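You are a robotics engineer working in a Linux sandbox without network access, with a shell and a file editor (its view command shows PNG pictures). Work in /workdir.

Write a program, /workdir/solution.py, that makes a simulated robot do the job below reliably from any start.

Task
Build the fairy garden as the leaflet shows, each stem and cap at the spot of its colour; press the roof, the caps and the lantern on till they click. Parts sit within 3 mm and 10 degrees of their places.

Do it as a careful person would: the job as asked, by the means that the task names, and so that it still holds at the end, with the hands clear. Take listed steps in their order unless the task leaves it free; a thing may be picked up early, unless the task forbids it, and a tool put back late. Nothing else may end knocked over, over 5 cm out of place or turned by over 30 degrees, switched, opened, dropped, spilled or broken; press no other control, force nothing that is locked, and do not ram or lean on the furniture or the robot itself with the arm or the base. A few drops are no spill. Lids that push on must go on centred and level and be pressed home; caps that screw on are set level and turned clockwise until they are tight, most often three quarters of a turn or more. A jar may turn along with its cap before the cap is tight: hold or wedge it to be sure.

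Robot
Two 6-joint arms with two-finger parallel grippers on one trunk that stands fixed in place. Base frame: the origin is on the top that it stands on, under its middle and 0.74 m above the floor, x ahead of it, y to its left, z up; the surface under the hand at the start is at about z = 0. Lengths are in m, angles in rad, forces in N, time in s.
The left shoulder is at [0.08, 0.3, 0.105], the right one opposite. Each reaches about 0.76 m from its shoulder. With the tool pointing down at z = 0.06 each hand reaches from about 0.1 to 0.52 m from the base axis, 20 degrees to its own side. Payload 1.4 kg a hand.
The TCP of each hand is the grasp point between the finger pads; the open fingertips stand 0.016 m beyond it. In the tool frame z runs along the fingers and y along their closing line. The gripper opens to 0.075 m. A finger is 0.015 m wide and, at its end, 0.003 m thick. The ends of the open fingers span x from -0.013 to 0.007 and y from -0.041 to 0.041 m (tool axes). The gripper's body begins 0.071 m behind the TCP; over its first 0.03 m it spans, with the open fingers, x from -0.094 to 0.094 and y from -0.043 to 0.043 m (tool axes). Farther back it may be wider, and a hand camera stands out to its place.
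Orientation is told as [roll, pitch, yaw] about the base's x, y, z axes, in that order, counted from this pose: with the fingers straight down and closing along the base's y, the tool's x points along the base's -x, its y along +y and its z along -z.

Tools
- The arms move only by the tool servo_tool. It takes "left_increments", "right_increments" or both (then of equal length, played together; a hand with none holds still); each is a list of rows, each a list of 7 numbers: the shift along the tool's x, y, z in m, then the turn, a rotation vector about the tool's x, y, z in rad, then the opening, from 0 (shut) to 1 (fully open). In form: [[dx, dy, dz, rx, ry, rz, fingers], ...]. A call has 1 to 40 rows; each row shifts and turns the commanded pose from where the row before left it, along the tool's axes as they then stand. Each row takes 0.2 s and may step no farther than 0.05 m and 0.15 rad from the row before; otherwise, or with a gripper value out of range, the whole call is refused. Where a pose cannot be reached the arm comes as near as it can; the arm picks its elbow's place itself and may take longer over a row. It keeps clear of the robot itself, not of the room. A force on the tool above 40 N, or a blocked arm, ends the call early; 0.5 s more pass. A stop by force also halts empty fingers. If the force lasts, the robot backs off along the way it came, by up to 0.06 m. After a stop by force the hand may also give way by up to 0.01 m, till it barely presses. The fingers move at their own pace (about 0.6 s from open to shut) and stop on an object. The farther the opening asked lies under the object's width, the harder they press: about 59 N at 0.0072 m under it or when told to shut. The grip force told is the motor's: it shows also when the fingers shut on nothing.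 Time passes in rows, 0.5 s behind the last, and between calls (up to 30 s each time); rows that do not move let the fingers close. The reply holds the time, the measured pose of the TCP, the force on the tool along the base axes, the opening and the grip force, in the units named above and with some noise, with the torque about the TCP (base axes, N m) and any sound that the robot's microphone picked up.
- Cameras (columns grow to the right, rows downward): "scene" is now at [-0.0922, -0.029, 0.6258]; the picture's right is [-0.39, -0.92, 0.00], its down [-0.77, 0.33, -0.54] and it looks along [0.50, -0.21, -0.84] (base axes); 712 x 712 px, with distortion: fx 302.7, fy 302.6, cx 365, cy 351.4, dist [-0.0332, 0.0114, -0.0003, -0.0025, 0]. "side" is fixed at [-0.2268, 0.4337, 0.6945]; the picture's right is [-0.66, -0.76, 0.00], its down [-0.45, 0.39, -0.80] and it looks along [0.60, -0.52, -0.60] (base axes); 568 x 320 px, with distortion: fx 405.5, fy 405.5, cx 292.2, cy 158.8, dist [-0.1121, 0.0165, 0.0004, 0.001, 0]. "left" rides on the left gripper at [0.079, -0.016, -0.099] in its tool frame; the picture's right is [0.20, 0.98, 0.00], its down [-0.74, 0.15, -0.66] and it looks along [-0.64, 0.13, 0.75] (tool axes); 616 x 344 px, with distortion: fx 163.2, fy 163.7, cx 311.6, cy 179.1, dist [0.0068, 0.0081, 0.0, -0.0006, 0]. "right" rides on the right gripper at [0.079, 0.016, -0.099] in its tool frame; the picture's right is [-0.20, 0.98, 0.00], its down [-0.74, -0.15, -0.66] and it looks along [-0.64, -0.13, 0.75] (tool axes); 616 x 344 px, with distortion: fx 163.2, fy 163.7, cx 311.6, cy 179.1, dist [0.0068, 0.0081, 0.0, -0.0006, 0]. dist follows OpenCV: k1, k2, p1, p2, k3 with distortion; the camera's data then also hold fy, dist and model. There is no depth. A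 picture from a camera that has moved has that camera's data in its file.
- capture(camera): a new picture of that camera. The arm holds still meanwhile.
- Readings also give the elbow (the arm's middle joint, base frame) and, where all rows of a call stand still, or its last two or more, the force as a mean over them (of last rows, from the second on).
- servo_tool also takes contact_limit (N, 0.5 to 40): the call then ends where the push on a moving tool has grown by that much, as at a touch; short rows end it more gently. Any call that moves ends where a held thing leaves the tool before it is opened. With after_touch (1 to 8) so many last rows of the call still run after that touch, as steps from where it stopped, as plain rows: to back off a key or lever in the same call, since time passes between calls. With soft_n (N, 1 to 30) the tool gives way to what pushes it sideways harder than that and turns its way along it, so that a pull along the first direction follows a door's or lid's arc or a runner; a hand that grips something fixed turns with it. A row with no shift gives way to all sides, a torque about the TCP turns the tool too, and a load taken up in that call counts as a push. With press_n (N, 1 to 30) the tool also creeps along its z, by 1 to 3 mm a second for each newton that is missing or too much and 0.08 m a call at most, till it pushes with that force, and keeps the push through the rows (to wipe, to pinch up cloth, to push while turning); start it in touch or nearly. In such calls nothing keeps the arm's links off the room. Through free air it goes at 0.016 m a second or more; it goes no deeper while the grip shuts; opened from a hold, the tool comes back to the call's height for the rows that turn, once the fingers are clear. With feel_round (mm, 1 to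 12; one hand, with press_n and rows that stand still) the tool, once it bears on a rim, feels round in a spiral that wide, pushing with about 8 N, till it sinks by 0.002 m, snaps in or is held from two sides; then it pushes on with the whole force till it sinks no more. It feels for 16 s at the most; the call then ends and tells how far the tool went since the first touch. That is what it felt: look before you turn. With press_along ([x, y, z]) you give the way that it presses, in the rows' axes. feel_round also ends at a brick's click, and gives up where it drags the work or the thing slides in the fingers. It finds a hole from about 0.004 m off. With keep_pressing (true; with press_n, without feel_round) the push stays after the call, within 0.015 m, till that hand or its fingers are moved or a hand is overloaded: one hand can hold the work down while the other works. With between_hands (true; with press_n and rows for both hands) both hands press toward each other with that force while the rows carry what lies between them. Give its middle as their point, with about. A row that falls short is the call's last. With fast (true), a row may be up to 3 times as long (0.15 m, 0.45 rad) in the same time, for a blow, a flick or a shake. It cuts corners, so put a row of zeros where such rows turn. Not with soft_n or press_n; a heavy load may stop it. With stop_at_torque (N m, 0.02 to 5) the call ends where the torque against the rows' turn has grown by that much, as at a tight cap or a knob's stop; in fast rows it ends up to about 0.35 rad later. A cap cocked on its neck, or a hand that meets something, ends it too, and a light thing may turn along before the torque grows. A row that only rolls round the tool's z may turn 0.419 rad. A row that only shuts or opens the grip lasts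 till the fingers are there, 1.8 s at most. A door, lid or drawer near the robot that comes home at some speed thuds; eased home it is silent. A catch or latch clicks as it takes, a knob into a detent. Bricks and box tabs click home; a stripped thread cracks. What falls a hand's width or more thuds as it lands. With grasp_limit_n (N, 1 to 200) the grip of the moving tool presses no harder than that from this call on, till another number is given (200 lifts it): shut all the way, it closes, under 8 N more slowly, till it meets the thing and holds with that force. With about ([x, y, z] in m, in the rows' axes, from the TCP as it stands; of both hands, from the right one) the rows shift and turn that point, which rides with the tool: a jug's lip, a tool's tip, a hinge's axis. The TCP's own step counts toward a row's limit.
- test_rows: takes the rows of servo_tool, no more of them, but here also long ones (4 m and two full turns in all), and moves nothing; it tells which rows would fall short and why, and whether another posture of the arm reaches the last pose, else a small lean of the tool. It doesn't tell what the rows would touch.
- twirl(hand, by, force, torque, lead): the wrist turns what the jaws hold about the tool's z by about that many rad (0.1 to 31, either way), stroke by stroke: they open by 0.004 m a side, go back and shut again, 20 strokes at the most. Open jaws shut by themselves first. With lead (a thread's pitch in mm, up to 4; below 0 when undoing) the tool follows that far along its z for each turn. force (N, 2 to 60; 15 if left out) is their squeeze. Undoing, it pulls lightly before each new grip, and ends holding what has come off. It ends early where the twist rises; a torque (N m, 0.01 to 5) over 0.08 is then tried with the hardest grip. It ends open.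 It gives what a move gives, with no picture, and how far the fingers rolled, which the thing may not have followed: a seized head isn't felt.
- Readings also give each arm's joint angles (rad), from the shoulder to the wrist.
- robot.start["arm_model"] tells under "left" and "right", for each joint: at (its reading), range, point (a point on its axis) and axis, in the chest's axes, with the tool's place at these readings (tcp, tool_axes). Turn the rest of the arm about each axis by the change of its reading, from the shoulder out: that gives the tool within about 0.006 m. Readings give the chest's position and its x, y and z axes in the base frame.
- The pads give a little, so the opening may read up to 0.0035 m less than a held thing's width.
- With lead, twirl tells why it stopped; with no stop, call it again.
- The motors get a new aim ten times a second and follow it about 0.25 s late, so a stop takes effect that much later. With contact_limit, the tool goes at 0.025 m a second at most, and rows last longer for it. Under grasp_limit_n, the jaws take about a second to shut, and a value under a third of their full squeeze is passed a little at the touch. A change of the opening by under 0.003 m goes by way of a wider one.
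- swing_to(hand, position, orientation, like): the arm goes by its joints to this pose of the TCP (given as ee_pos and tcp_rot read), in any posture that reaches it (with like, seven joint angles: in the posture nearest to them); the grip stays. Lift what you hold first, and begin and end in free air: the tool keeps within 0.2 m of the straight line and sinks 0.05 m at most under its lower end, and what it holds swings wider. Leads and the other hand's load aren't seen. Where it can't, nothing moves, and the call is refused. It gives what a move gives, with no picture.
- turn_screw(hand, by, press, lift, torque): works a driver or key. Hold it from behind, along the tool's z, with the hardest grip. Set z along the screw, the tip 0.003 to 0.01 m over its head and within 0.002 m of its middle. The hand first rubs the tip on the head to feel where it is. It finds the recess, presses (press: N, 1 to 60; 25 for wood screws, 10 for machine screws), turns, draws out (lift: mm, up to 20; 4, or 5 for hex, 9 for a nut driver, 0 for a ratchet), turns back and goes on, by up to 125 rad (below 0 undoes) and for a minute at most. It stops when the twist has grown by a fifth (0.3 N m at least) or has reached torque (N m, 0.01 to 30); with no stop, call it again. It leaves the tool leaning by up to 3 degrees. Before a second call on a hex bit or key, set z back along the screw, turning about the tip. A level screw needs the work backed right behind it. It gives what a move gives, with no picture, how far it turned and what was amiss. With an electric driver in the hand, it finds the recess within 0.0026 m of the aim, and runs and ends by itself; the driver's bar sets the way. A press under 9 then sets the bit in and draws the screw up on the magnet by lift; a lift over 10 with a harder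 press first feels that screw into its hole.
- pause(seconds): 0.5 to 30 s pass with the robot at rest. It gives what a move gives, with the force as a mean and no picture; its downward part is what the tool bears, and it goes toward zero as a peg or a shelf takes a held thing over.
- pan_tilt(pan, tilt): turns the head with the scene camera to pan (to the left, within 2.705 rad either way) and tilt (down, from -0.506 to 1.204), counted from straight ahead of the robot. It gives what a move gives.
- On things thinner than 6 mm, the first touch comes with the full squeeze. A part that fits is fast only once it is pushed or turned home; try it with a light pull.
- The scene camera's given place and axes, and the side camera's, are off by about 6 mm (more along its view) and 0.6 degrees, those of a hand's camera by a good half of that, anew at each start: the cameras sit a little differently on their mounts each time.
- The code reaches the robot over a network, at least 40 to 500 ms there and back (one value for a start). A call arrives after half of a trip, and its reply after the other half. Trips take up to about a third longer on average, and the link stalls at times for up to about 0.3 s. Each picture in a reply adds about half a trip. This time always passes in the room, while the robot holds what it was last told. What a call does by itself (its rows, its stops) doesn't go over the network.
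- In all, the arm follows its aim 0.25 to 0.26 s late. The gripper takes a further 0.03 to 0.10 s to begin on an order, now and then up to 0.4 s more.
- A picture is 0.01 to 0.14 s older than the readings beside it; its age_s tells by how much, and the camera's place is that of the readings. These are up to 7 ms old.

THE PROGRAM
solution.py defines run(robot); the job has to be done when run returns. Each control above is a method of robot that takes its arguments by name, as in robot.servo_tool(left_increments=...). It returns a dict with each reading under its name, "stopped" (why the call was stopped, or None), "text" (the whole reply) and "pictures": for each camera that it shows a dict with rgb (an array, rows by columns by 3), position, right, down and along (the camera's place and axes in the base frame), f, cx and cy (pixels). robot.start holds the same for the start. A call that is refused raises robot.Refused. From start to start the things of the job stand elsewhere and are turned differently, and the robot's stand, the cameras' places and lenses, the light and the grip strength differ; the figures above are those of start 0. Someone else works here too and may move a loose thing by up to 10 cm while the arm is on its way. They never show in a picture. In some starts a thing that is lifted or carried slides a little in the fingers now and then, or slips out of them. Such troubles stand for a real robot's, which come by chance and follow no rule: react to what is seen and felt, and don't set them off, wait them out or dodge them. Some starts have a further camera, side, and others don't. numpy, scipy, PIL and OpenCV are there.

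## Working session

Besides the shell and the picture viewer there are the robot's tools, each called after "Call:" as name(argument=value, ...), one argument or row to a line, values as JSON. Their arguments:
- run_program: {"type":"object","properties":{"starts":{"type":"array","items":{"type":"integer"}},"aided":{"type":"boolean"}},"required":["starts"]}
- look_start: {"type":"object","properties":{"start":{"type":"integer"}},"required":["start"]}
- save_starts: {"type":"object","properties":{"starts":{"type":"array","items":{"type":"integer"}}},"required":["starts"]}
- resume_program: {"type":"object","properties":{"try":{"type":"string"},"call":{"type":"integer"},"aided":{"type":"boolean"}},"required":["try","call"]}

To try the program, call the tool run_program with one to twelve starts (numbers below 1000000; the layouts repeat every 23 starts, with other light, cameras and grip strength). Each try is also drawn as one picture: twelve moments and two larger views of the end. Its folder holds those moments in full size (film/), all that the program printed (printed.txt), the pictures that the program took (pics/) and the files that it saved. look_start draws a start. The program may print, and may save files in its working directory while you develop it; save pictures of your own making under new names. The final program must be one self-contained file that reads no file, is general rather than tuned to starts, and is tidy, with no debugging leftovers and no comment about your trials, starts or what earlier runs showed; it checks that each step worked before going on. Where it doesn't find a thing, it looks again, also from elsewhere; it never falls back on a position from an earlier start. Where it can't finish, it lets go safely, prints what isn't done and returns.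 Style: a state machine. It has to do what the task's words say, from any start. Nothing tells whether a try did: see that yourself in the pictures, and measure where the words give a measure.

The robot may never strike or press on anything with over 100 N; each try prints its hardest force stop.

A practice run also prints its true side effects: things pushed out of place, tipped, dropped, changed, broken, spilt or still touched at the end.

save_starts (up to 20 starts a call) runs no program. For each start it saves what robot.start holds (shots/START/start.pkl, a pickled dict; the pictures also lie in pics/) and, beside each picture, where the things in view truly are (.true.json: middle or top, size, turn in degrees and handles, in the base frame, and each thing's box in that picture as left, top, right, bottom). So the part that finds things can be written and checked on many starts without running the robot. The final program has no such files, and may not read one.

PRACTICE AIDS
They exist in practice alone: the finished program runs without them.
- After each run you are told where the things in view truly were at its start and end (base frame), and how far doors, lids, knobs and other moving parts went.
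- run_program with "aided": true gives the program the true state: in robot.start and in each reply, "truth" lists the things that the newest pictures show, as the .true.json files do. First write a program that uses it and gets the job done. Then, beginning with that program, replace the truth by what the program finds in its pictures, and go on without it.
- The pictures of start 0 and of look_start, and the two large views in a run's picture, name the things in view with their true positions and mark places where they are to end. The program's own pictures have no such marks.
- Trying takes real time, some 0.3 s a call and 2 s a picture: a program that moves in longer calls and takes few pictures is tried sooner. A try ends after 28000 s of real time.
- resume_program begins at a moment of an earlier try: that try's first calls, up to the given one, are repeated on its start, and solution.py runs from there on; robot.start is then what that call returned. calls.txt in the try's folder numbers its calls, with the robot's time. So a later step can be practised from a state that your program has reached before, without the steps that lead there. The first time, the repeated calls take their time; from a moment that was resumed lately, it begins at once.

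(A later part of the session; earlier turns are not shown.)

```bash
cd /workdir && cat src/70_job.py
```

```text
# ---------------------------------------------------------------- the job

HOVER = 0.0035
MOST_MISSES = 22
MOST_ATTEMPTS = 9


class Job:
    """The state machine: each state is a method that returns the next one."""

    def __init__(self, robot):
        self.robot = robot
        self.table = Table()
        self.arms = [Arm(robot, "right"), Arm(robot, "left")]
        self.views, self.head, self.surveyed, self.setbacks = [], None, False, 0
        self.part = self.grip = self.spot = self.held = self.mouth = self.board = None

    # ------------------------------------------------------------ moving

    def solids(self, arm, without=()):
        other, = (each for each in self.arms if each is not arm)
        middles, radii = other.body.balls(other.q, other.opening)
        return self.table.known(without) + self.table.clutter + [
            Solid(shift(*middle), 0, 0, radius, radius, -radius) for middle, radius in zip(middles[0], radii + 0.015) if radius > 0.033]

    def travel(self, arm, goal):
        """Takes the arm, with what it holds, to a posture, high over all that stands about."""
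        load, without = None, []
        if self.held is not None:
            points = apply(self.held, self.part.cloud)
            points = points[np.unique((points / 0.012).round(), axis=0, return_index=True)[1]]
            load, without = np.c_[points, np.full(len(points), 0.004)], [self.part]
        solids = self.solids(arm, without) + [Solid(shift(), 2, 2, 0, HEADROOM - 0.012)]
        way = None
        if arm.chain.margin(goal) > 0.025:
            way = arm.body.route(arm.q, goal, solids, max(arm.opening, arm.grip), load, 0.014 if arm.calibrated else 0.025)
        if way is None:
            raise Trouble("no free way")
        path = []
        for a, b in zip([arm.q] + way, way):
            path += path[-1:] + arm.sweep(a, b)
        arm.follow(path)

    def tuck(self, arm, swings=np.arange(-1.1, 0.5, 0.1)):
        """Folds an arm and swings it to the first of these angles where it has room."""
        postures = np.array([(swing, -0.5, 1.95, 1.35, np.pi / 2, 0) for swing in swings])
        self.travel(arm, postures[arm.body.room(postures, self.solids(arm), FULL_OPENING, enough=0.03).round(3).argmax()])

    def go_down(self, berth, tool, above=0.0):
        """Lowers the hand along a berth's way."""
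        arm = self.arm
        middle = shift(z=berth.lift) @ tool
        arm.follow(arm.line(middle))
        arm.settle(middle, leeway(np.clip(berth.room / MM / 2, 1, 3), 5, 2, 2), rounds=2)
        arm.follow(arm.line(shift(z=above) @ tool, 0.006))

    def go_up(self, berth):
        arm = self.arm
        low = arm.tool(arm.q)
        clear, middle, high = shift(z=0.009) @ low, shift(z=berth.lift) @ low, berth.way(low)[2]
        path = arm.line(clear, 0.004) + arm.line(middle, 0.008, clear)
        arm.follow(path + (list(np.linspace(path[-1], high, 5)[1:]) if arm.chain.margin(high) > 0 else []))

    # ------------------------------------------------------------ looking

    def overview(self, picture=None):
        """A view from the head, with what the arms hide marked in it."""
        view = View(picture or self.robot.capture(camera="scene")["pictures"]["scene"])
        if self.head is not None:
            view.pose = self.head
        for arm in self.arms:
            middles, radii = arm.body.balls(arm.q, arm.opening)
            middles, radii = np.r_[middles[0], arm.chain.points[:2]], np.r_[radii, 0.05, 0.055]
            for middle, radius in zip(apply(inverse(view.pose), middles), radii + 0.01):
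                cv2.circle(view.bare, np.int32(view.pixels(middle)), int(view.focal[0] * radius / max(middle[2], 0.1)), 0.1, -1)
        view.hide([])
        return view

    def place_room(self):
        """Folds the arm away and notes where the wall and the leaflet are. Returns the view from the head that shows them."""
        self.tuck(self.arm)
        table, view = self.table, self.overview()
        if self.arm.calibrated:
            table.register(view)
            self.head = view.pose
        else:
            table.find_board(view)
        table.place_wall([view])
        table.place_leaflet(view)
        return view

    def postures(self, arm, places):
        """Free postures with the fingers at these places, turned at random."""
        turns = arm.body.random.uniform((-0.3, -0.7, -1.7), (0.3, 0.25, 1.7), (len(places), 3))
        swings = np.arctan2(places[:, 1] - arm.chain.foot[1], places[:, 0] - arm.chain.foot[0])
        q = arm.solve(np.array([flat(*place[:2], swing, place[2]) @ tool_pose(0, roll, pitch) @ flat(0, 0, spin)
                                for place, swing, (roll, pitch, spin) in zip(places, swings, turns)]))
        q = q[arm.chain.margin(q) > 0.06]
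        return q[arm.body.room(q, self.solids(arm), FULL_OPENING) > 0.025]

    def best_views(self, cells, count):
        """Postures from which the hand camera sees these places well."""
        arm = self.arm
        places = arm.body.random.choice(cells, 1200) + arm.body.random.uniform((-0.15, -0.15, 0.1), (0.1, 0.15, 0.2), (1200, 3))
        q = self.postures(arm, places)
        points = carry(inverse(arm.chain.camera(q)), cells)
        values = sample(arm.lens.free, arm.lens.pixels(points)) * np.clip((0.45 - norm(points)) / 0.2, 0, 1)
        eyes, need, chosen = arm.chain.camera(q)[:, :3, 3], np.ones(len(cells)), []
        for _ in range(count):
            chosen.append((values @ need).argmax())
            need *= 1 - 0.7 * values[chosen[-1]]
            values *= np.minimum(norm(eyes - eyes[chosen[-1]]) / 0.1, 1)[:, None]
        return sorted(q[chosen], key=lambda posture: posture[0])

    def look(self, posture, learn=False):
        """Takes a picture from a posture; with `learn`, it improves the arm's calibration."""
        arm, table = self.arm, self.table
        arm.grip = FULL_OPENING
        self.travel(arm, posture)
        view = arm.picture()
        board = table.sight(view, 0.04) if learn else None
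        if board is None and not arm.calibrated:
            board = table.sight(view, 0.12)
        if board is not None:
            seen, spell = inverse(board) @ view.pose, arm.sightings[-1][3] if arm.sightings else 0
            if arm.sightings and norm(between(table.board, board)[:2]) > 0.012 + 0.03 / len(arm.sightings):
                spell += 1
                table.move_board(board)
            arm.sightings.append((view.q, view.lag, seen, spell))
            arm.chain.calibrate(arm.sightings, table.board)
            arm.hand = inverse(arm.chain.mount @ step(arm.chain.errors[21:]))
            board = levelled(arm.chain.camera(view.q, view.lag) @ inverse(seen))
            if self.surveyed:
                arm.chain.frame = table.board @ inverse(board) @ arm.chain.frame
            else:
                table.board = board
            view.pose = arm.chain.camera(view.q, view.lag)
        return view

    def look_round(self, learn=False):
        """Views of the whole table round the garden base."""
        board = self.table.board
        x, y = np.mgrid[0.08:0.6:0.03, -0.38:0.39:0.03].reshape(2, -1)
        cells = np.c_[x, y + board[1, 3], 0 * x]
        cells = cells[(abs(apply(inverse(board), cells)[:, :2]) > BOARD_HALF * MM).any(1)]
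        return [self.look(posture, learn) for posture in self.best_views(cells, 7)]

    def sight_board(self):
        """A new view; notes the garden base as it lies to the hand just now."""
        table, view = self.table, self.arm.picture()
        if self.held is not None:
            self.part.pose = view.pose @ self.arm.hand @ self.held
        board = table.sight(view)
        if board is None:
            board = table.sight(view, 0.12)
            if board is not None:
                table.move_board(board)
                board = table.sight(view)
        LOG("sight", board=board, old=table.board)  #dev
        if board is None:
            raise Trouble("the garden base is out of sight")
        table.move_board(board)
        self.board = board
        return view

    def fit_held(self, view, spread, slacks=(2, 1, 1, 0, 0, 0)):
        """The held part's pose in the fingers as a view shows it, if it may be off by `spread`, and how well it fits."""
        part, tool = self.part, view.pose @ self.arm.hand
        self.table.unhide(view, part)
        T, quality = fit_shape([view], part.shape, tool @ self.held, spread_about(self.grip.pinch, spread), slacks,
                               floor=self.table.floor(tool @ self.held))
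        LOG("measure", name=part.name, quality=quality / part.usual_fit, old=tool @ self.held, T=T, tool=tool, pinch=self.grip.pinch, loose=len(slacks) > 6)  #dev
        return inverse(tool) @ T, quality / part.usual_fit

    def in_hand(self):
        """How unsure a part's pose in the fingers is: the pads square it and set it in their middle."""
        return sigmas(1.8, 0.3, 0.9, 0.2, 0.1, 2 if self.part.period == 360 and not self.part.flat_sided else 0.05)

    def check_held(self, view):
        """Measures the held part again, and makes sure that it hasn't slid or tipped far in the fingers."""
        near, quality = self.fit_held(view, self.in_hand())
        far, best = self.fit_held(view, sigmas(5, 0.3, 5, 0.2, 15, 0.05), (5, 4, 3, 3, 2, 2, 1, 1, 0, 0))
        slide = between(near @ self.grip.pinch, far @ self.grip.pinch)
        self.held = near
        if best > quality + 0.09 and (norm(slide[:3]) > 0.005 or norm(slide[3:]) > 0.09):
            self.held = far
            raise Trouble("it has slid in the fingers")

    def sits(self, part, view):
        """Whether a view shows a part in its place in the garden."""
        self.table.unhide(view, part)
        seat = self.board @ part.seat
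        T, quality = fit_shape([view], part.shape, seat, sigmas(3, 3, 0, 0.3, 0.3, 3 * bool(part.period)),
                               (2, 1, 1, 0, 0), floor=self.table.floor(part.pose))
        LOG("verify", name=part.name, quality=quality / part.usual_fit, T=T, old=seat, clicked=self.arm.clicked, worth=self.table.worth(view, part, seat), pinch=self.grip and self.grip.pinch)  #dev
        return quality > 0.35 * part.usual_fit and norm(between(seat, T)[:3]) < 0.005

    def missing(self, parts, count):
        """Looks at seated parts from several sides; returns those that no good view shows in their places."""
        table, verdicts = self.table, {part: [] for part in parts}
        for posture in self.best_views(np.array([apply(part.pose, part.middle) for part in parts]), count):
            self.travel(self.arm, posture)
            try:
                view = self.sight_board()
            except Trouble:
                continue
            for part in parts:
                table.unhide(view, part)
                if table.worth(view, part, part.pose) > 0.3:
                    verdicts[part].append(self.sits(part, view))
        return [part for part in parts if len(verdicts[part]) > 1 and not any(verdicts[part])]

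    # ------------------------------------------------------------ planning

    def best_grip(self, part, start, goal, rolls, costs=0.0, without=(), slant=0.0):
        """The best grip of either arm that takes a part from a pose to a goal, or None."""
        best = None
        for arm in self.arms:
            solids = self.solids(arm, [part, *without]) if arm is self.arm else self.table.known([part, *without]) + self.table.clutter
            for grip in find_grips(arm, part, start, goal, rolls, costs + np.zeros(len(rolls)), solids, slant):
                grip.score -= 4 * (not arm.calibrated) + (arm is not self.arm) + 6 * sum(grip.likeness(old) for old in part.failures if old)
                if best is None or grip.score > best.score:
                    best = grip
        return best

    def last_grip(self, part, start):
        """The best grip that takes a part from a pose to its place in the garden, or None."""
        return self.best_grip(part, start, self.table.board @ part.goal, part.rolls)

    def righting_grip(self, part, start, spot, without=(), slant=0.0):
        """The best grip that leaves a part standing on a spot of the table, or at least nearer to that, or None."""
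        tipped, turns = tipping(start), np.radians(ALL_ROUND)
        ways = [(turn, np.copysign(rest + lean, tipped), lean, spin) for turn in turns
                for rest, lean in part.leans if rest + lean < max(abs(tipped) - 0.1, 0.01)
                for spin in (turns[::3] if tipped > 3.1 and not part.flat_sided else [0])]
        rolls = np.array([flat(0, 0, turn) @ part.tipped(angle) @ flat(0, 0, spin) for turn, angle, _, spin in ways])
        costs = [3 * abs(wrap(turn, np.radians(part.period or 15))) + 10 * (abs(angle) + lean) for turn, angle, lean, _ in ways]
        return self.best_grip(part, start, spot, rolls, costs, without, slant)

    def shifting_grip(self, part, spot, without, slant):
        """The best grip that lays a fallen part on a spot of the table, turned so that it can be righted there, or None."""
        rolls = np.array([flat(0, 0, turn) @ part.resting(tipping(part.pose)) for turn in np.radians(ALL_ROUND[::2])])
        if self.best_grip(part, part.pose, spot, rolls, 0, without, slant) is None:
            return None
        onwards = [self.righting_grip(part, spot @ roll, spot) for roll in rolls]
        return self.best_grip(part, part.pose, spot, rolls, [-grip.score if grip else np.inf for grip in onwards], without, slant)

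    def stopover(self, part, without=()):
        """A free spot where a part is easier to take, and the grip that takes it there."""
        spots, best = [flat(*place, yaw_of(self.table.board)) for place in self.table.free_spots(part)[:8]], (-np.inf, None, None)
        for slant in (0, 0.25, -0.25, 0.45, -0.45):
            for number, spot in enumerate(spots):
                grip = self.righting_grip(part, part.pose, spot, without, slant)
                onward = grip and self.last_grip(part, levelled(spot @ grip.roll))
                if onward or grip and not part.stands():
                    best = max(best, (grip.score + (onward.score if onward else -20), spot, grip), key=lambda each: each[0])
                if best[0] > -20 - 5 * number:
                    return best[1:]
            for spot in spots if best[1] is None and not part.stands() else []:
                grip = self.shifting_grip(part, spot, without, slant)
                if grip:
                    return spot, grip
        return best[1:]

    def goal(self, board):
        """The pose to which the part is being brought."""
        return (board @ self.part.goal if self.spot is None else self.spot) @ self.grip.roll

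    # ------------------------------------------------------------ states

    def find_room(self):
        table, view = self.table, self.overview(self.robot.start["pictures"]["scene"])
        for pan in (-0.5, 0.0, -1.0, 0.6):
< truncated lines 277-292 >
...t, (int(10000 * extent[0]), 3)) + (0.095 + extent[2]) * UP
        q = self.postures(arm, apply(self.table.board, places))
        cameras = inverse(arm.chain.camera(q)) @ self.table.board
        points = carry(cameras, BOARD_EDGES[0][::9])
        shown = (sample(arm.lens.free, arm.lens.pixels(points)) * (norm(points) < 0.35)).mean(1)
        chosen, q = [q[shown.argmax()]], q[shown >= max(np.median(shown), 0.6 * shown.max())]
        for _ in range(6):
            chosen.append(q[norm((q[:, None] - chosen) * [1, 1, 1, 1, 1, 0.5]).min(1).argmax()])
        self.views = [self.look(posture, learn=True) for posture in chosen[:1] + sorted(chosen[1:], key=lambda each: each[5])]
        if len(arm.sightings) < 5:
            raise Trouble("the garden base is out of sight")
        arm.calibrated = True
        return self.choose if self.surveyed else self.survey

    def survey(self):
        arm, table = self.arm, self.table
        self.place_room()
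        self.views += self.look_round(learn=True)
        for view in self.views:
            view.pose = arm.chain.camera(view.q, view.lag)
        overviews = [self.overview(), self.place_room()]
        overviews[0].pose = self.head
        table.place_wall(self.views, refine=True)
        LOG("wall", T=table.fixtures["wall"].pose if "wall" in table.fixtures else None)  #dev
        table.find_parts(self.views + overviews)
        self.views, self.surveyed = [], True
        return self.choose

    def choose(self):
        for parts in self.table.steps:
            waiting = [part for part in parts if part.seat is None and len(part.failures) + part.moves < MOST_ATTEMPTS
                       and (part.after is None or part.after.seat is not None)]
            if waiting:
                self.part, self.grip, self.setbacks = min(waiting, key=lambda part: len(part.failures)), None, 0
                return self.seek if self.part.pose is None else self.plan
        self.part = self.grip = None
        return self.inspect

    def seek(self):
        table = self.table
        places = [part.last_place for part in table.parts if part.pose is None and part.last_place is not None]
        if self.part.racked and table.rack is not None:
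            places.append(table.rack[:3, 3])
        if places:
            ring = np.pad(np.r_[0.04 * circle(6), 0.1 * circle(12)], ((0, 0), (0, 1)))
            views = [self.look(posture) for posture in self.best_views(np.concatenate([ring + place for place in places]), 3)]
            table.find_parts(views + [self.overview()], everywhere=False)
        if self.part.pose is None:
            views = self.look_round()
            self.tuck(self.arm)
            table.find_parts(views + [self.overview()])
        if self.part.pose is None:
            self.part.moves += 2
            raise Trouble("not found")
        return self.plan

    def plan(self):
        part = self.part
        self.spot, self.grip = None, self.last_grip(part, part.pose) if part.stands() or part.racked else None
        if self.grip is None:
            self.spot, self.grip = self.stopover(part)
        return self.make_room if self.grip is None else self.get_ready

    def make_room(self):
        """Moves the nearest loose part away, if it is such parts that keep the fingers off."""
        part = self.part
        away = {other: norm(other.pose[:3, 3] - part.pose[:3, 3]) - other.radius for other in self.table.parts
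                if other is not part and other.pose is not None and other.seat is None}
        near = sorted((other for other in away if away[other] < 0.11), key=away.get)
        if part.failures and self.stopover(part, near)[1]:
            for other in near:
                self.spot, self.grip = self.stopover(other)
                if self.grip:
                    self.part, part.moves = other, part.moves + 1
                    return self.get_ready
        if part.failures:
            part.doubt()
        raise Trouble("no way to grip it")

    def get_ready(self):
        LOG("grip", name=self.part.name, score=self.grip.score, hold=self.grip.hold, side=self.grip.arm.side, spot=self.spot, rooms=(self.grip.pick.room, self.grip.place.room), roll=self.grip.roll, start=self.part.pose)  #dev
        if self.grip.arm is not self.arm:
            self.tuck(self.arm)
            self.arm = self.grip.arm
        return self.approach if self.arm.calibrated else self.calibrate

    def approach(self):
        part, table, grip, arm = self.part, self.table, self.grip, self.arm
        arm.grip = grip.pick.opening
        self.travel(arm, grip.pick.way(part.pose @ grip.onset)[2])
        before, view = part.pose, arm.picture()
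        if not table.review(view, part):
            part.moves += 0.5
            return self.seek if part.moves < MOST_ATTEMPTS else self.choose
        table.match_stance(part, view)
        LOG("above", name=part.name, T=part.pose, old=before)  #dev
        change = between(before, part.pose)
        if norm(change[:3]) > 0.008 or norm(change[3:]) > 0.15:
            part.moves += 0.5
            return self.plan if part.moves < MOST_ATTEMPTS else self.choose
        return self.grasp

    def grasp(self):
        part, grip, arm = self.part, self.grip, self.arm
        tool = part.pose @ grip.onset
        self.go_down(grip.pick, tool, 0.001)
        if arm.settle(tool, leeway(1.2, 1, 0.7, 1.2), PAD, 3) > 1.8 and arm.settle(tool, leeway(2.2, 1.8, 1.3, 2.2), PAD) > 1.6:
            raise Trouble("the fingers don't get round it")
        arm.set_grip(0)
        LOG("grasp", name=part.name, old=tool, tool=arm.tool(), opening=arm.opening)  #dev
        if not -0.006 < arm.opening - grip.width < 0.004 or arm.opening < 0.001:
            if part.failures or not part.stands():
                part.doubt()
            raise Trouble("not gripped")
        view = arm.picture()
        tool, pinch = view.pose @ arm.hand, part.pose @ grip.pinch
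        squared = between(pinch, tool @ inverse(grip.hold) @ grip.pinch) * [0, 1, 0, 1, 0, part.flat_sided or part.period == 60]
        self.held = inverse(tool) @ pinch @ step(squared) @ inverse(grip.pinch)
        self.held, _ = self.fit_held(view, self.in_hand())
        self.go_up(grip.pick)
        return self.carry

    def carry(self):
        part, grip, arm = self.part, self.grip, self.arm
        self.travel(arm, grip.place.way(self.goal(self.table.board) @ inverse(self.held))[2])
        if self.spot is not None:
            return self.set_down
        before, view = self.table.board, self.sight_board()
        if norm(between(before, self.board)[:2]) > 0.012:
            return self.carry
        self.check_held(view)
        self.mouth, arm.clicked = Mouth(part, unit(part.pose[:3, 3] - view.pose[:3, 3]) @ self.board[:3, :3]), False
        self.go_down(grip.place, self.goal(self.board) @ inverse(self.held), part.lead + HOVER + 0.001)
        return self.align

    def hover(self, rounds):
        """Holds the part so that the shoulder will lower it onto the likeliest place of its peg, ring or slot."""
        part, arm, foot = self.part, self.arm, self.held[:3, 3]
        way, turn = arm.arc(foot)
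        slant = np.eye(6)
        slant[:2, 2] = way[:2]
        weights = leeway(0.55 * part.play / MM, 1.5, 1, 0.5 if part.flat_sided else 2) @ slant
        touching = arm.line(self.goal(self.board @ shift(*self.mouth.aim + part.lead * UP)) @ inverse(self.held))[-1]
        return arm.settle(arm.tool(touching - HOVER * turn), weights, foot, rounds)

    def offset(self):
        """Where the held part seems to be from its goal, in the garden base's axes."""
        return (inverse(self.board @ self.part.goal) @ self.arm.tool() @ self.held)[:3, 3]

    def height(self):
        """How far the held part is over its goal."""
        return self.offset()[2] - self.mouth.aim[2]

    def align(self):
        self.hover(2)
        view = self.sight_board()
        if self.mouth.misses == 0:
            self.held, _ = self.fit_held(view, self.in_hand() / 100)
        left = self.hover(4)
        LOG("align", left=left)  #dev
        return self.probe

    def probe(self):
        part, arm, foot = self.part, self.arm, self.held[:3, 3]
        depth = np.clip(7 / (arm.chain.STIFFNESS @ arm.arc(foot)[1] ** 2), 0.004, 0.0065)
        landing = self.offset() + (self.height() - part.lead) * arm.arc(foot)[0] @ self.board[:3, :3]  #dev
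        for _ in range(2):
            arm.dip(max(self.height() - part.lead, 0) + depth, foot)
            sunk = part.lead - self.height()
            LOG("probe", name=part.name, sunk=sunk, n=self.mouth.misses, landing=landing, at=self.offset(), force=arm.force, aim=self.mouth.aim, part=inverse(self.board) @ arm.tool() @ self.held, pinch=self.grip.pinch)  #dev
            if sunk > 0.0045 or arm.clicked:
                return self.press
            if sunk < 0.0015:
                break
        self.sight_board()
        chance = self.mouth.touched(self.offset(), False)
        LOG("touch", at=self.offset(), chance=chance, lead=part.lead)  #dev
        if chance > 0.35:
            return self.press
        self.mouth.aim_anew()
        return self.back_off

    def back_off(self):
        arm = self.arm
        lift = self.part.lead + HOVER + 0.001 - self.height()
        arm.follow(arm.rise(lift, 0.004) if lift > 0.008 else [arm.q - lift * arm.arc(self.held[:3, 3])[1]])
        if self.mouth.misses >= MOST_MISSES:
            raise Trouble("it doesn't go in")
        return self.align

    def press(self):
        part, arm = self.part, self.arm
        if self.height() > 0.0015 and not arm.clicked:
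            arm.follow(arm.line(shift(z=-self.height()) @ arm.tool(arm.q), 0.003))
        for force in (7, 12, 18, 25) if part.clicks else (5, 10):
            if arm.clicked or force > 12 and self.height() > 0.003 or force == 10 and self.height() < 0.0005:
                break
            arm.push(force, self.held[:3, 3])
            LOG("press", name=part.name, asked=force, force=arm.force, at=self.offset(), clicked=arm.clicked)  #dev
        arm.relax()
        if arm.clicked:
            return self.release
        self.held, _ = self.fit_held(self.sight_board(), self.in_hand() / 4)
        chance = self.mouth.touched(self.offset(), True)
        LOG("seated", at=self.offset(), chance=chance)  #dev
        if chance > 0.5 and not part.clicks:
            return self.release
        self.mouth.aim_anew(aside=0.1 < chance < 0.5)
        return self.back_off

    def set_down(self):
        arm, tool = self.arm, self.goal(self.table.board) @ inverse(self.held)
        self.go_down(self.grip.place, tool, HOVER)
        arm.settle(shift(z=HOVER) @ tool, leeway(4, 2, 1, 4), PAD)
        arm.dip(arm.tool()[2, 3] - tool[2, 3] + 0.003, PAD)
        return self.release

    def release(self):
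        part, table, arm = self.part, self.table, self.arm
        if self.spot is None:
            part.pose, part.seat = self.goal(table.board), part.goal @ self.grip.roll
        else:
            part.pose, part.moves = levelled(arm.tool() @ self.held), part.moves + 0.5
            if tilt_of(self.grip.roll) > 0.1:
                part.lose()
        self.held = None
        arm.set_grip(self.grip.place.opening)
        self.go_up(self.grip.place)
        return self.verify if self.spot is None else self.choose

    def verify(self):
        if not self.sits(self.part, self.sight_board()) and self.missing([self.part], 3):
            self.part.lose()
            raise Trouble("it isn't in its place")
        return self.choose

    def recover(self):
        """After a trouble: lifts the hand out, and goes on by what it still holds."""
        part, arm = self.part, self.arm
        if self.held is not None:
            arm.set_grip(0)
            if arm.opening < 0.001:
                part.pose, self.held = arm.tool() @ self.held, None
                part.lose()
        if self.held is None and arm.grip == 0:
            arm.set_grip(min(arm.opening + 0.012, FULL_OPENING))
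        lowest = apply(arm.tool(), FINGERTIPS if self.held is None else apply(self.held, part.cloud))[:, 2].min()
        if lowest < 0.2:
            arm.follow(arm.rise(max(HEADROOM - lowest, 0.015), 0.008))
        return self.find_room if not self.surveyed else self.choose if self.held is None else self.put_aside

    def put_aside(self):
        part, grip, solids = self.part, self.grip, self.solids(self.arm, [self.part])
        turns = np.radians(ALL_ROUND)
        for place in self.table.free_spots(part)[self.setbacks - 1:]:
            spots = np.array([flat(*place, yaw_of(self.table.board) + turn) for turn in turns])
            reach = Reach(self.arm, spots @ grip.roll @ inverse(self.held), grip.width, grip.place.lift, 0, solids)
            best = np.argmax(reach.score - abs(wrap(turns)))
            if np.isfinite(reach.score[best]):
                self.spot, grip.place = spots[best], reach.berth(best)
                return self.carry
        return self.let_go

    def let_go(self):
        """The last resort: lowers the held part on the spot till it bears on something, and opens the fingers."""
        part, arm = self.part, self.arm
        for _ in range(40):
            before = arm.tool()[2, 3]
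            arm.dip(0.006, PAD)
            if before - arm.tool()[2, 3] < 0.003:
                break
        part.pose, self.held = arm.tool() @ self.held, None
        part.lose()
        return self.recover

    def inspect(self):
        self.arm.grip = FULL_OPENING
        seated = [part for part in self.table.parts if part.seat is not None]
        gone = self.missing(seated, 4) if seated and not self.setbacks else []
        for part in gone:
            part.lose()
            part.failures.append(None)
        return self.choose if gone else self.finish

    def finish(self):
        self.tuck(self.arm)
        return self.report

    def report(self):
        left = [part.name for part in self.table.parts if part.seat is None]
        print("not done: " + ", ".join(left) if left else "the garden is built")

    def after_trouble(self, trouble):
        """The state that follows one that has failed."""
        LOG("trouble", text=str(trouble))  #dev
        print(f"{self.part.name if self.part else 'garden'}: {trouble}")
        self.setbacks += 1
        if self.part:
            self.part.failures.append(self.grip)
        return self.report if self.setbacks > 7 else self.let_go if self.setbacks > 4 and self.held is not None else self.recover


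def run(robot):
    job = Job(robot)
    state = job.find_room
    while state:
        LOG("state", state=state.__name__, name=job.part and job.part.name)  #dev
        try:
            state = state()
        except (Trouble, robot.Refused, ValueError) as trouble:
            if isinstance(trouble, ValueError): import traceback; print(traceback.format_exc()[-400:])  #dev
            state = job.after_trouble(trouble)
```

```bash
cd /workdir && sed -n 274,296p src/70_job.py; cat src/60_table.py
```

```text
    def find_room(self):
        table, view = self.table, self.overview(self.robot.start["pictures"]["scene"])
        for pan in (-0.5, 0.0, -1.0, 0.6):
            if table.find_board(view):
                break
            self.robot.pan_tilt(pan=pan, tilt=1.0)
            view = self.overview()
        if table.board is None:
            return self.report
        table.take_as_crowded()
        table.place_wall([view])
        self.tuck(self.arms[1], [-1.0])
        self.place_room()
        return self.calibrate

    def calibrate(self):
        arm = self.arm
        extent = np.array([0.22, 0.11, 0.05] if self.surveyed else [0.12, 0.07, 0.035])
        places = arm.body.random.uniform(-extent, extent, (int(10000 * extent[0]), 3)) + (0.095 + extent[2]) * UP
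        q = self.postures(arm, apply(self.table.board, places))
        cameras = inverse(arm.chain.camera(q)) @ self.table.board
        points = carry(cameras, BOARD_EDGES[0][::9])
        shown = (sample(arm.lens.free, arm.lens.pixels(points)) * (norm(points) < 0.35)).mean(1)


# ---------------------------------------------------------------- what is known of the table

class Table:
    """The garden base, the parts and the obstacles round them."""

    def __init__(self):
        self.steps = kit()
        self.parts = sum(self.steps, [])
        self.board = self.rack = None
        self.fixtures, self.clutter = {}, []

    def find_board(self, view):
        """Finds the garden base in a view from the head."""
        board, score = search_board(view, flat(0.3, -0.1, -np.pi / 2), 0.4, np.radians(np.arange(-44, 45, 4)))
        if score > 0.35:
            self.move_board(board)
        return score > 0.35

    def take_as_crowded(self):
        """All round the garden base counts as taken until it has been looked at; the far left always does."""
        self.clutter = [Solid(shift(0.4), 0.4, 1, 0, 0.045)] + [
            Solid(self.board @ shift(side * 0.7), half, 0.6, 0, top) for side in (-1, 1) for half, top in ((0.55, 0.07), (0.35, 0.12))]
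        self.fixtures["far left"] = Solid(shift(0.48, self.board[1, 3] + 0.67) @ LEAFLET_LEAN @ shift(0.1), 0.25, 0.3, 0, 0, -0.2)

    def place_wall(self, views, refine=False):
        ys = self.board[1, 3] - np.arange(0.2, 0.8, 0.002)
        if refine and "wall" in self.fixtures:
            ys = self.fixtures["wall"].pose[1, 3] + np.arange(0.175, 0.225, 0.001)
        wall = find_wall(views, ys)
        if wall is not None:
            self.fixtures["wall"] = Solid(wall @ shift(y=-0.2), 1, 0.206, 0, 1)

    def place_leaflet(self, view):
        leaflet = find_leaflet(view, self.board)
        if leaflet is not None:
            self.fixtures["leaflet"] = Solid(leaflet @ LEAFLET_LEAN @ shift(0.1), 0.205, 0.215, 0, 0.006, -0.2)

    def register(self, view):
        """Sets a view from the head right by the garden base in it, unless that has been moved."""
        self.unhide(view)
        board, _ = search_board(view, self.board, 0.12, np.arange(-6, 7) * 0.025)
        T, _, matched, _ = fit_edges(view, inverse(view.pose) @ board, BOARD_EDGES, sigmas(10, 10, 6, 0.6, 0.6, 2), (4, 3, 2, 2), view.free)
        if matched > 60 and norm(between(self.board, board)[:3]) > 0.04:
            self.move_board(board)
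        elif matched > 60:
            view.pose = self.board @ inverse(T)

    def move_board(self, board):
        self.board = levelled(board)
        for part in self.parts:
            if part.seat is not None:
                part.pose = self.board @ part.seat

    def known(self, without=()):
        """The solids of everything that has been recognised."""
        solids = [*ROBOT_BODY, *self.fixtures.values(), Solid(self.board, *BOARD_HALF * MM, 0, LAWN * MM)]
        solids += [] if self.rack is None else [Solid(self.rack, *RACK_HALF, 0, RACK_TOP)]
        return solids + [solid for part in self.parts if part.pose is not None and part not in without
                         for solid in part.solids(part.pose)]

    def sight(self, view, reach=0.0):
        """The garden base's pose as a view shows it, or None; with `reach` it is sought that far round its place."""
        self.unhide(view)
        board = self.board
        if reach:
            board, _ = search_board(view, board, reach, np.arange(-3, 3.1) * reach)
        T, spread, matched, shown = fit_edges(view, inverse(view.pose) @ board, BOARD_EDGES,
                                              sigmas(10, 10, 10, 3, 3, 3) if reach else sigmas(3, 3, 1.5, 0.4, 0.4, 1),
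                                              (8, 8, 4, 2, 2) if reach else (5, 2, 2), view.free)
        return view.pose @ T if matched > max(60, 0.6 * shown) and np.trace(spread[:3, :3]) < MM ** 2 else None

    def unhide(self, view, part=None, clouds=()):
        """Marks in a view what all the parts but one hide, and what further clouds of points do."""
        view.hide([*POST, *clouds, *(apply(each.pose, each.cloud) for each in self.parts if each.pose is not None and each is not part)])

    @staticmethod
    def worth(view, part, T):
        """How well a view shows a part at T, from 0 to about 1."""
        points = apply(inverse(view.pose) @ T, part.cloud)
        away = norm(points.mean(0))
        shown = (sample(view.depth, view.pixels(points)) > points[:, 2].clip(0.03)).mean()
        return shown ** 2 * view.focal[0] / 800 / max(away, 0.2) * np.sqrt(view.pose[2, 3] / away)

    @staticmethod
    def floor(T):
        """The height under which a part that stands at T is hidden in a slot."""
        foot = T[2, 3] * (tilt_of(T) < 0.1)
        return RACK_TOP if 0.003 < foot < 0.009 else LAWN * MM if 0.009 < foot < 0.017 else -1.0

    def slot(self, T):
        """The rack's slot in which a part at T stands, or None."""
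        if self.rack is None or self.floor(T) != RACK_TOP:
            return None
        slot = min((self.rack @ each for each in RACK_SLOTS), key=lambda each: norm(each[:3, 3] - T[:3, 3]))
        return slot if slot[:3, 0] @ T[:3, 0] > 0 else slot @ flat(0, 0, np.pi)

    @staticmethod
    def filled(slot, view):
        """Below 0 where a view shows bare wood round a slot of the rack, above 0 where something covers it."""
        span = np.linspace(-1, 1, 9)
        red, _, blue = plan_view(view, slot, 0.01 * span, 0.004 * span, RACK_TOP - RACK_FLOOR, view.rgb).mean((0, 1))
        return np.clip(3 * (blue - 0.8 * red) / (red + 0.01), -0.5, 0.3)

    def best_for(self, part, views, T):
        """The few views that show a part at T best."""
        worths = np.array([self.worth(view, part, T) for view in views])
        return [views[i] for i in np.argsort(worths)[-3:] if worths[i] >= 0.2 * worths.max()]

    def match(self, part, views, T):
        """Fits a part that rests about at T to the views: its pose and how well it fits. In the rack it may lean."""
        views, slot, floor = self.best_for(part, views, T), self.slot(T), self.floor(T)
        if slot is not None:
            pivot = shift(z=(RACK_TOP - RACK_FLOOR) / 2)
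            spread = spread_about(pivot, sigmas(1.2, 1.2, 0, 4, 0, 0.4))
            T, quality = best_fit(fit_shape([view], part.shape, slot, spread, (4, 3, 2, 1, 1, 0), floor) for view in views)
            return flat(*(T @ pivot)[:2, 3], yaw_of(T), RACK_FLOOR), quality / part.usual_fit + self.filled(slot, views[-1])
        rest = inverse(levelled(T @ shift(*part.middle))) @ T
        spread = spread_about(inverse(rest), sigmas(10, 10, 0.5, 0, 0, 12 * (part.flat_sided or 0.1 < tilt_of(T) < 3)))
        for slacks in ((5, 3, 2, 1) if part.radius > 0.025 or tilt_of(T) > 0.1 else (3, 2, 1), (1, 1, 0)):
            fitted, quality = fit_shape(views, part.shape, T, spread, slacks, floor)
            T = levelled(fitted @ inverse(rest)) @ rest
            if quality < 0.05:
                break
        return T, quality / part.usual_fit

    @staticmethod
    def match_turn(part, view, T):
        """Turns a part that is round but for its windows till they are where a view shows them: its pose and how well it fits."""
        span = {"upper storey": 60, "lantern": 30}.get(part.name, 180)
        poses = [T @ flat(0, 0, turn) for turn in np.radians(np.arange(-span, span, 6))]
        costs = [np.subtract(*compare(view, part.shape, each, 0)[2:]) for each in poses]
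        T, quality = fit_shape([view], part.shape, poses[np.argmin(costs)], sigmas(1, 1, np.sin(tilt_of(T)), 0, 0, 5), (1, 0, 0))
        return T, quality / part.usual_fit

    def match_stance(self, part, view):
        """Makes out which way round a part is: by its windows and, if it may have fallen, end for end."""
        self.unhide(view, part)
        fits = [(part.pose, 0)]
        if part.last_place is not None and part.rests[-1] > 3:
            fits = [self.match(part, [view], T) for T in (part.pose, part.flipped())]
        turned = [self.match_turn(part, view, T) for T, _ in fits] if part.period and not part.flat_sided else fits
        best = np.argmax([quality - 0.008 * tilt_of(T) for T, quality in turned])
        LOG("stance", name=part.name, fits=turned)  #dev
        part.pose = (turned if tilt_of(fits[best][0]) < 0.1 else fits)[best][0]

    def fit_rack(self, views, T):
        unseen = [part for part in self.parts if part.racked and part.pose is None]
        for slacks in ((5, 5, 3, 2), (2, 1, 1, 0)):
            for view in views:
                self.unhide(view, clouds=[apply(T @ slot, part.cloud) for slot in RACK_SLOTS for part in unseen[:2]])
            T, quality = fit_shape(views, RACK, T, sigmas(5, 5, 0, 0, 0, 3), slacks)
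        return T, quality

    def match_rack(self, views):
        """Fits the rack to the views; what stands in it goes along, or is lost with it."""
        T, quality = self.fit_rack(views, self.rack)
        if quality < 0.45:
            T, quality = best_fit([(T, quality)] + [self.fit_rack(views, self.rack @ shift(*side)) for side in 0.012 * circle(4)])
        LOG("rack", quality=quality, T=T)  #dev
        for part in self.parts:
            if part.pose is not None and self.slot(part.pose) is not None:
                part.pose = T @ inverse(self.rack) @ part.pose
                if quality < 0.15:
                    part.lose()
        self.rack = T if quality >= 0.15 else None

    def review(self, view, wanted):
        """Brings a loose part and those round it up to date. Returns whether all of them are still there."""
        place, known = wanted.pose[:3, 3], [part for part in self.parts if part.pose is not None]
        if self.slot(wanted.pose) is not None:
            self.match_rack([view])
        for part in known:
            if part.pose is not None and part.seat is None and norm(part.pose[:3, 3] - place) < 0.13:
                self.unhide(view, part)
                if self.worth(view, part, part.pose) > (0.15 if part is wanted else 0.4):
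                    T, quality = self.match(part, [view], part.pose)
                    if quality < 0.55:
                        T, quality = best_fit([(T, quality)] + [self.match(part, [view], shift(*side) @ part.pose)
                                                                for side in 0.007 * circle(6)])
                    LOG("review", name=part.name, quality=quality, old=part.pose, T=T, worth=self.worth(view, part, part.pose))  #dev
                    if quality > 0.55:
                        part.pose = T
                    elif quality < 0.3:
                        part.lose()
        return all(part.pose is not None for part in known)

    def guesses(self, search, part, areas, count):
        """Poses worth trying for a part; one that has been lost may have fallen over, or onto the lawn."""
        guesses, lost = [], part.last_place is not None
        if part.racked and self.rack is not None:
            guesses = [self.rack @ slot for slot in RACK_SLOTS]
        for angle in part.rests if lost else [] if guesses else [0]:
            rest, round_from_above = part.tipped(angle), not part.flat_sided and not 0 < abs(angle) < 3
            yaws = np.radians([-90] if round_from_above else np.arange(-90, 270 if angle else 90, 30))
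            sides = np.r_[[(0, 0)], 0.006 * circle(4)][:5 if count > 1 and round_from_above else 1]
            for ground, allowed in areas[:1 + lost]:
                places = search.candidates(part.paints, apply(rest, part.cloud), ground, allowed, count * (1 if lost else 3))
                guesses += [flat(*place[:2] + side, yaw, ground) @ rest for place in places for yaw in yaws for side in sides]
        return guesses

    def share_out(self, found, least):
        """Gives the missing parts the places that suit them best as a whole, one part to a place."""
        taken = [apply(part.pose, part.middle) for part in self.parts if part.pose is not None]
        places = []
        for quality, T, middle, name in sorted(found, key=lambda each: -each[0]):
            if quality > 0.4 and all(norm(middle - other) > 0.02 for other in taken):
                fits = next((fits for other, fits in places if norm(middle - other) < 0.02), None)
                if fits is None:
                    places.append((middle, {name: (quality, T)}))
                else:
                    fits.setdefault(name, (quality, T))
        missing = [part for part in self.parts if part.pose is None]
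        gains = np.reshape([[fits.get(part.name, [0.4])[0] for _, fits in places] for part in missing], (len(missing), len(places)))
        for i, k in zip(*linear_sum_assignment(gains, maximize=True)):
            if gains[i, k] > least:
                T = missing[i].pose = places[k][1][missing[i].name][1]
                self.clutter = [solid for solid in self.clutter if solid.distance(T[:3, 3] + 0.005 * UP) > 0.005]
                LOG("found", name=missing[i].name, quality=gains[i, k], T=T)  #dev

    def find_parts(self, views, everywhere=True):
        """Seeks the parts whose places aren't known, the surest first: round their last places, or all round the garden base."""
        for view in views:
            self.unhide(view)
        search = Search(views, self.board)
        if self.rack is None:
            self.rack = search.rack()
        unseen = [part for part in self.parts if part.racked and part.pose is None]
        if self.rack is not None and unseen:
            self.match_rack(self.best_for(unseen[0], views, self.rack))
        trays = [solid for solid in search.strangers(search.clear_of(self.known(), 0.016)) if solid.half[:2].min() > 0.06]
        lawn = ~search.clear_of([Solid(self.board, *BOARD_HALF * MM, 0, 1)], 0)
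        workplace = (search.places[..., 1] < self.board[1, 3] + 0.37) & everywhere
        for least, count in ((0.8, 1), (0.65, 2), (0.45, 4)):
            for view in views:
                self.unhide(view)
            search.weigh()
            bare, found = search.clear_of(self.known() + trays[:len(trays) * (least > 0.5)], 0.006), []
            for part in {part.name: part for part in self.parts if part.pose is None}.values():
                near = workplace | (part.last_place is not None and norm(search.places - part.last_place) < 0.16)
                for guess in self.guesses(search, part, [(0, bare & near), (LAWN * MM, lawn & near)], count):
                    T, quality = self.match(part, views, guess)
                    found.append((quality * part.trust(T), T, apply(T, part.middle), part.name))
            self.share_out(found, least)
        if everywhere:
            self.clutter = search.strangers(search.clear_of(self.known(), 0.016) & search.clear_of(KEPT_CLEAR, 0.06))

    def free_spots(self, part):
        """Places on the table with room round them, the roomiest first."""
        x, y = np.mgrid[0.14:0.5:0.02, -0.34:0.35:0.02].reshape(2, -1)
        places, spots = np.c_[x, y + self.board[1, 3], 0.005 + 0 * x], []
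        room = np.min([solid.distance(places) for solid in self.known([part]) + self.clutter], 0) - part.radius
        ease = np.where(room > 0.015, np.minimum(room, 0.05) - 0.2 * abs(x - 0.33), -np.inf)
        while np.isfinite(ease.max()):
            spots.append(places[ease.argmax(), :2])
            ease[norm(places[:, :2] - spots[-1]) < 0.07] = -np.inf
        return spots
```

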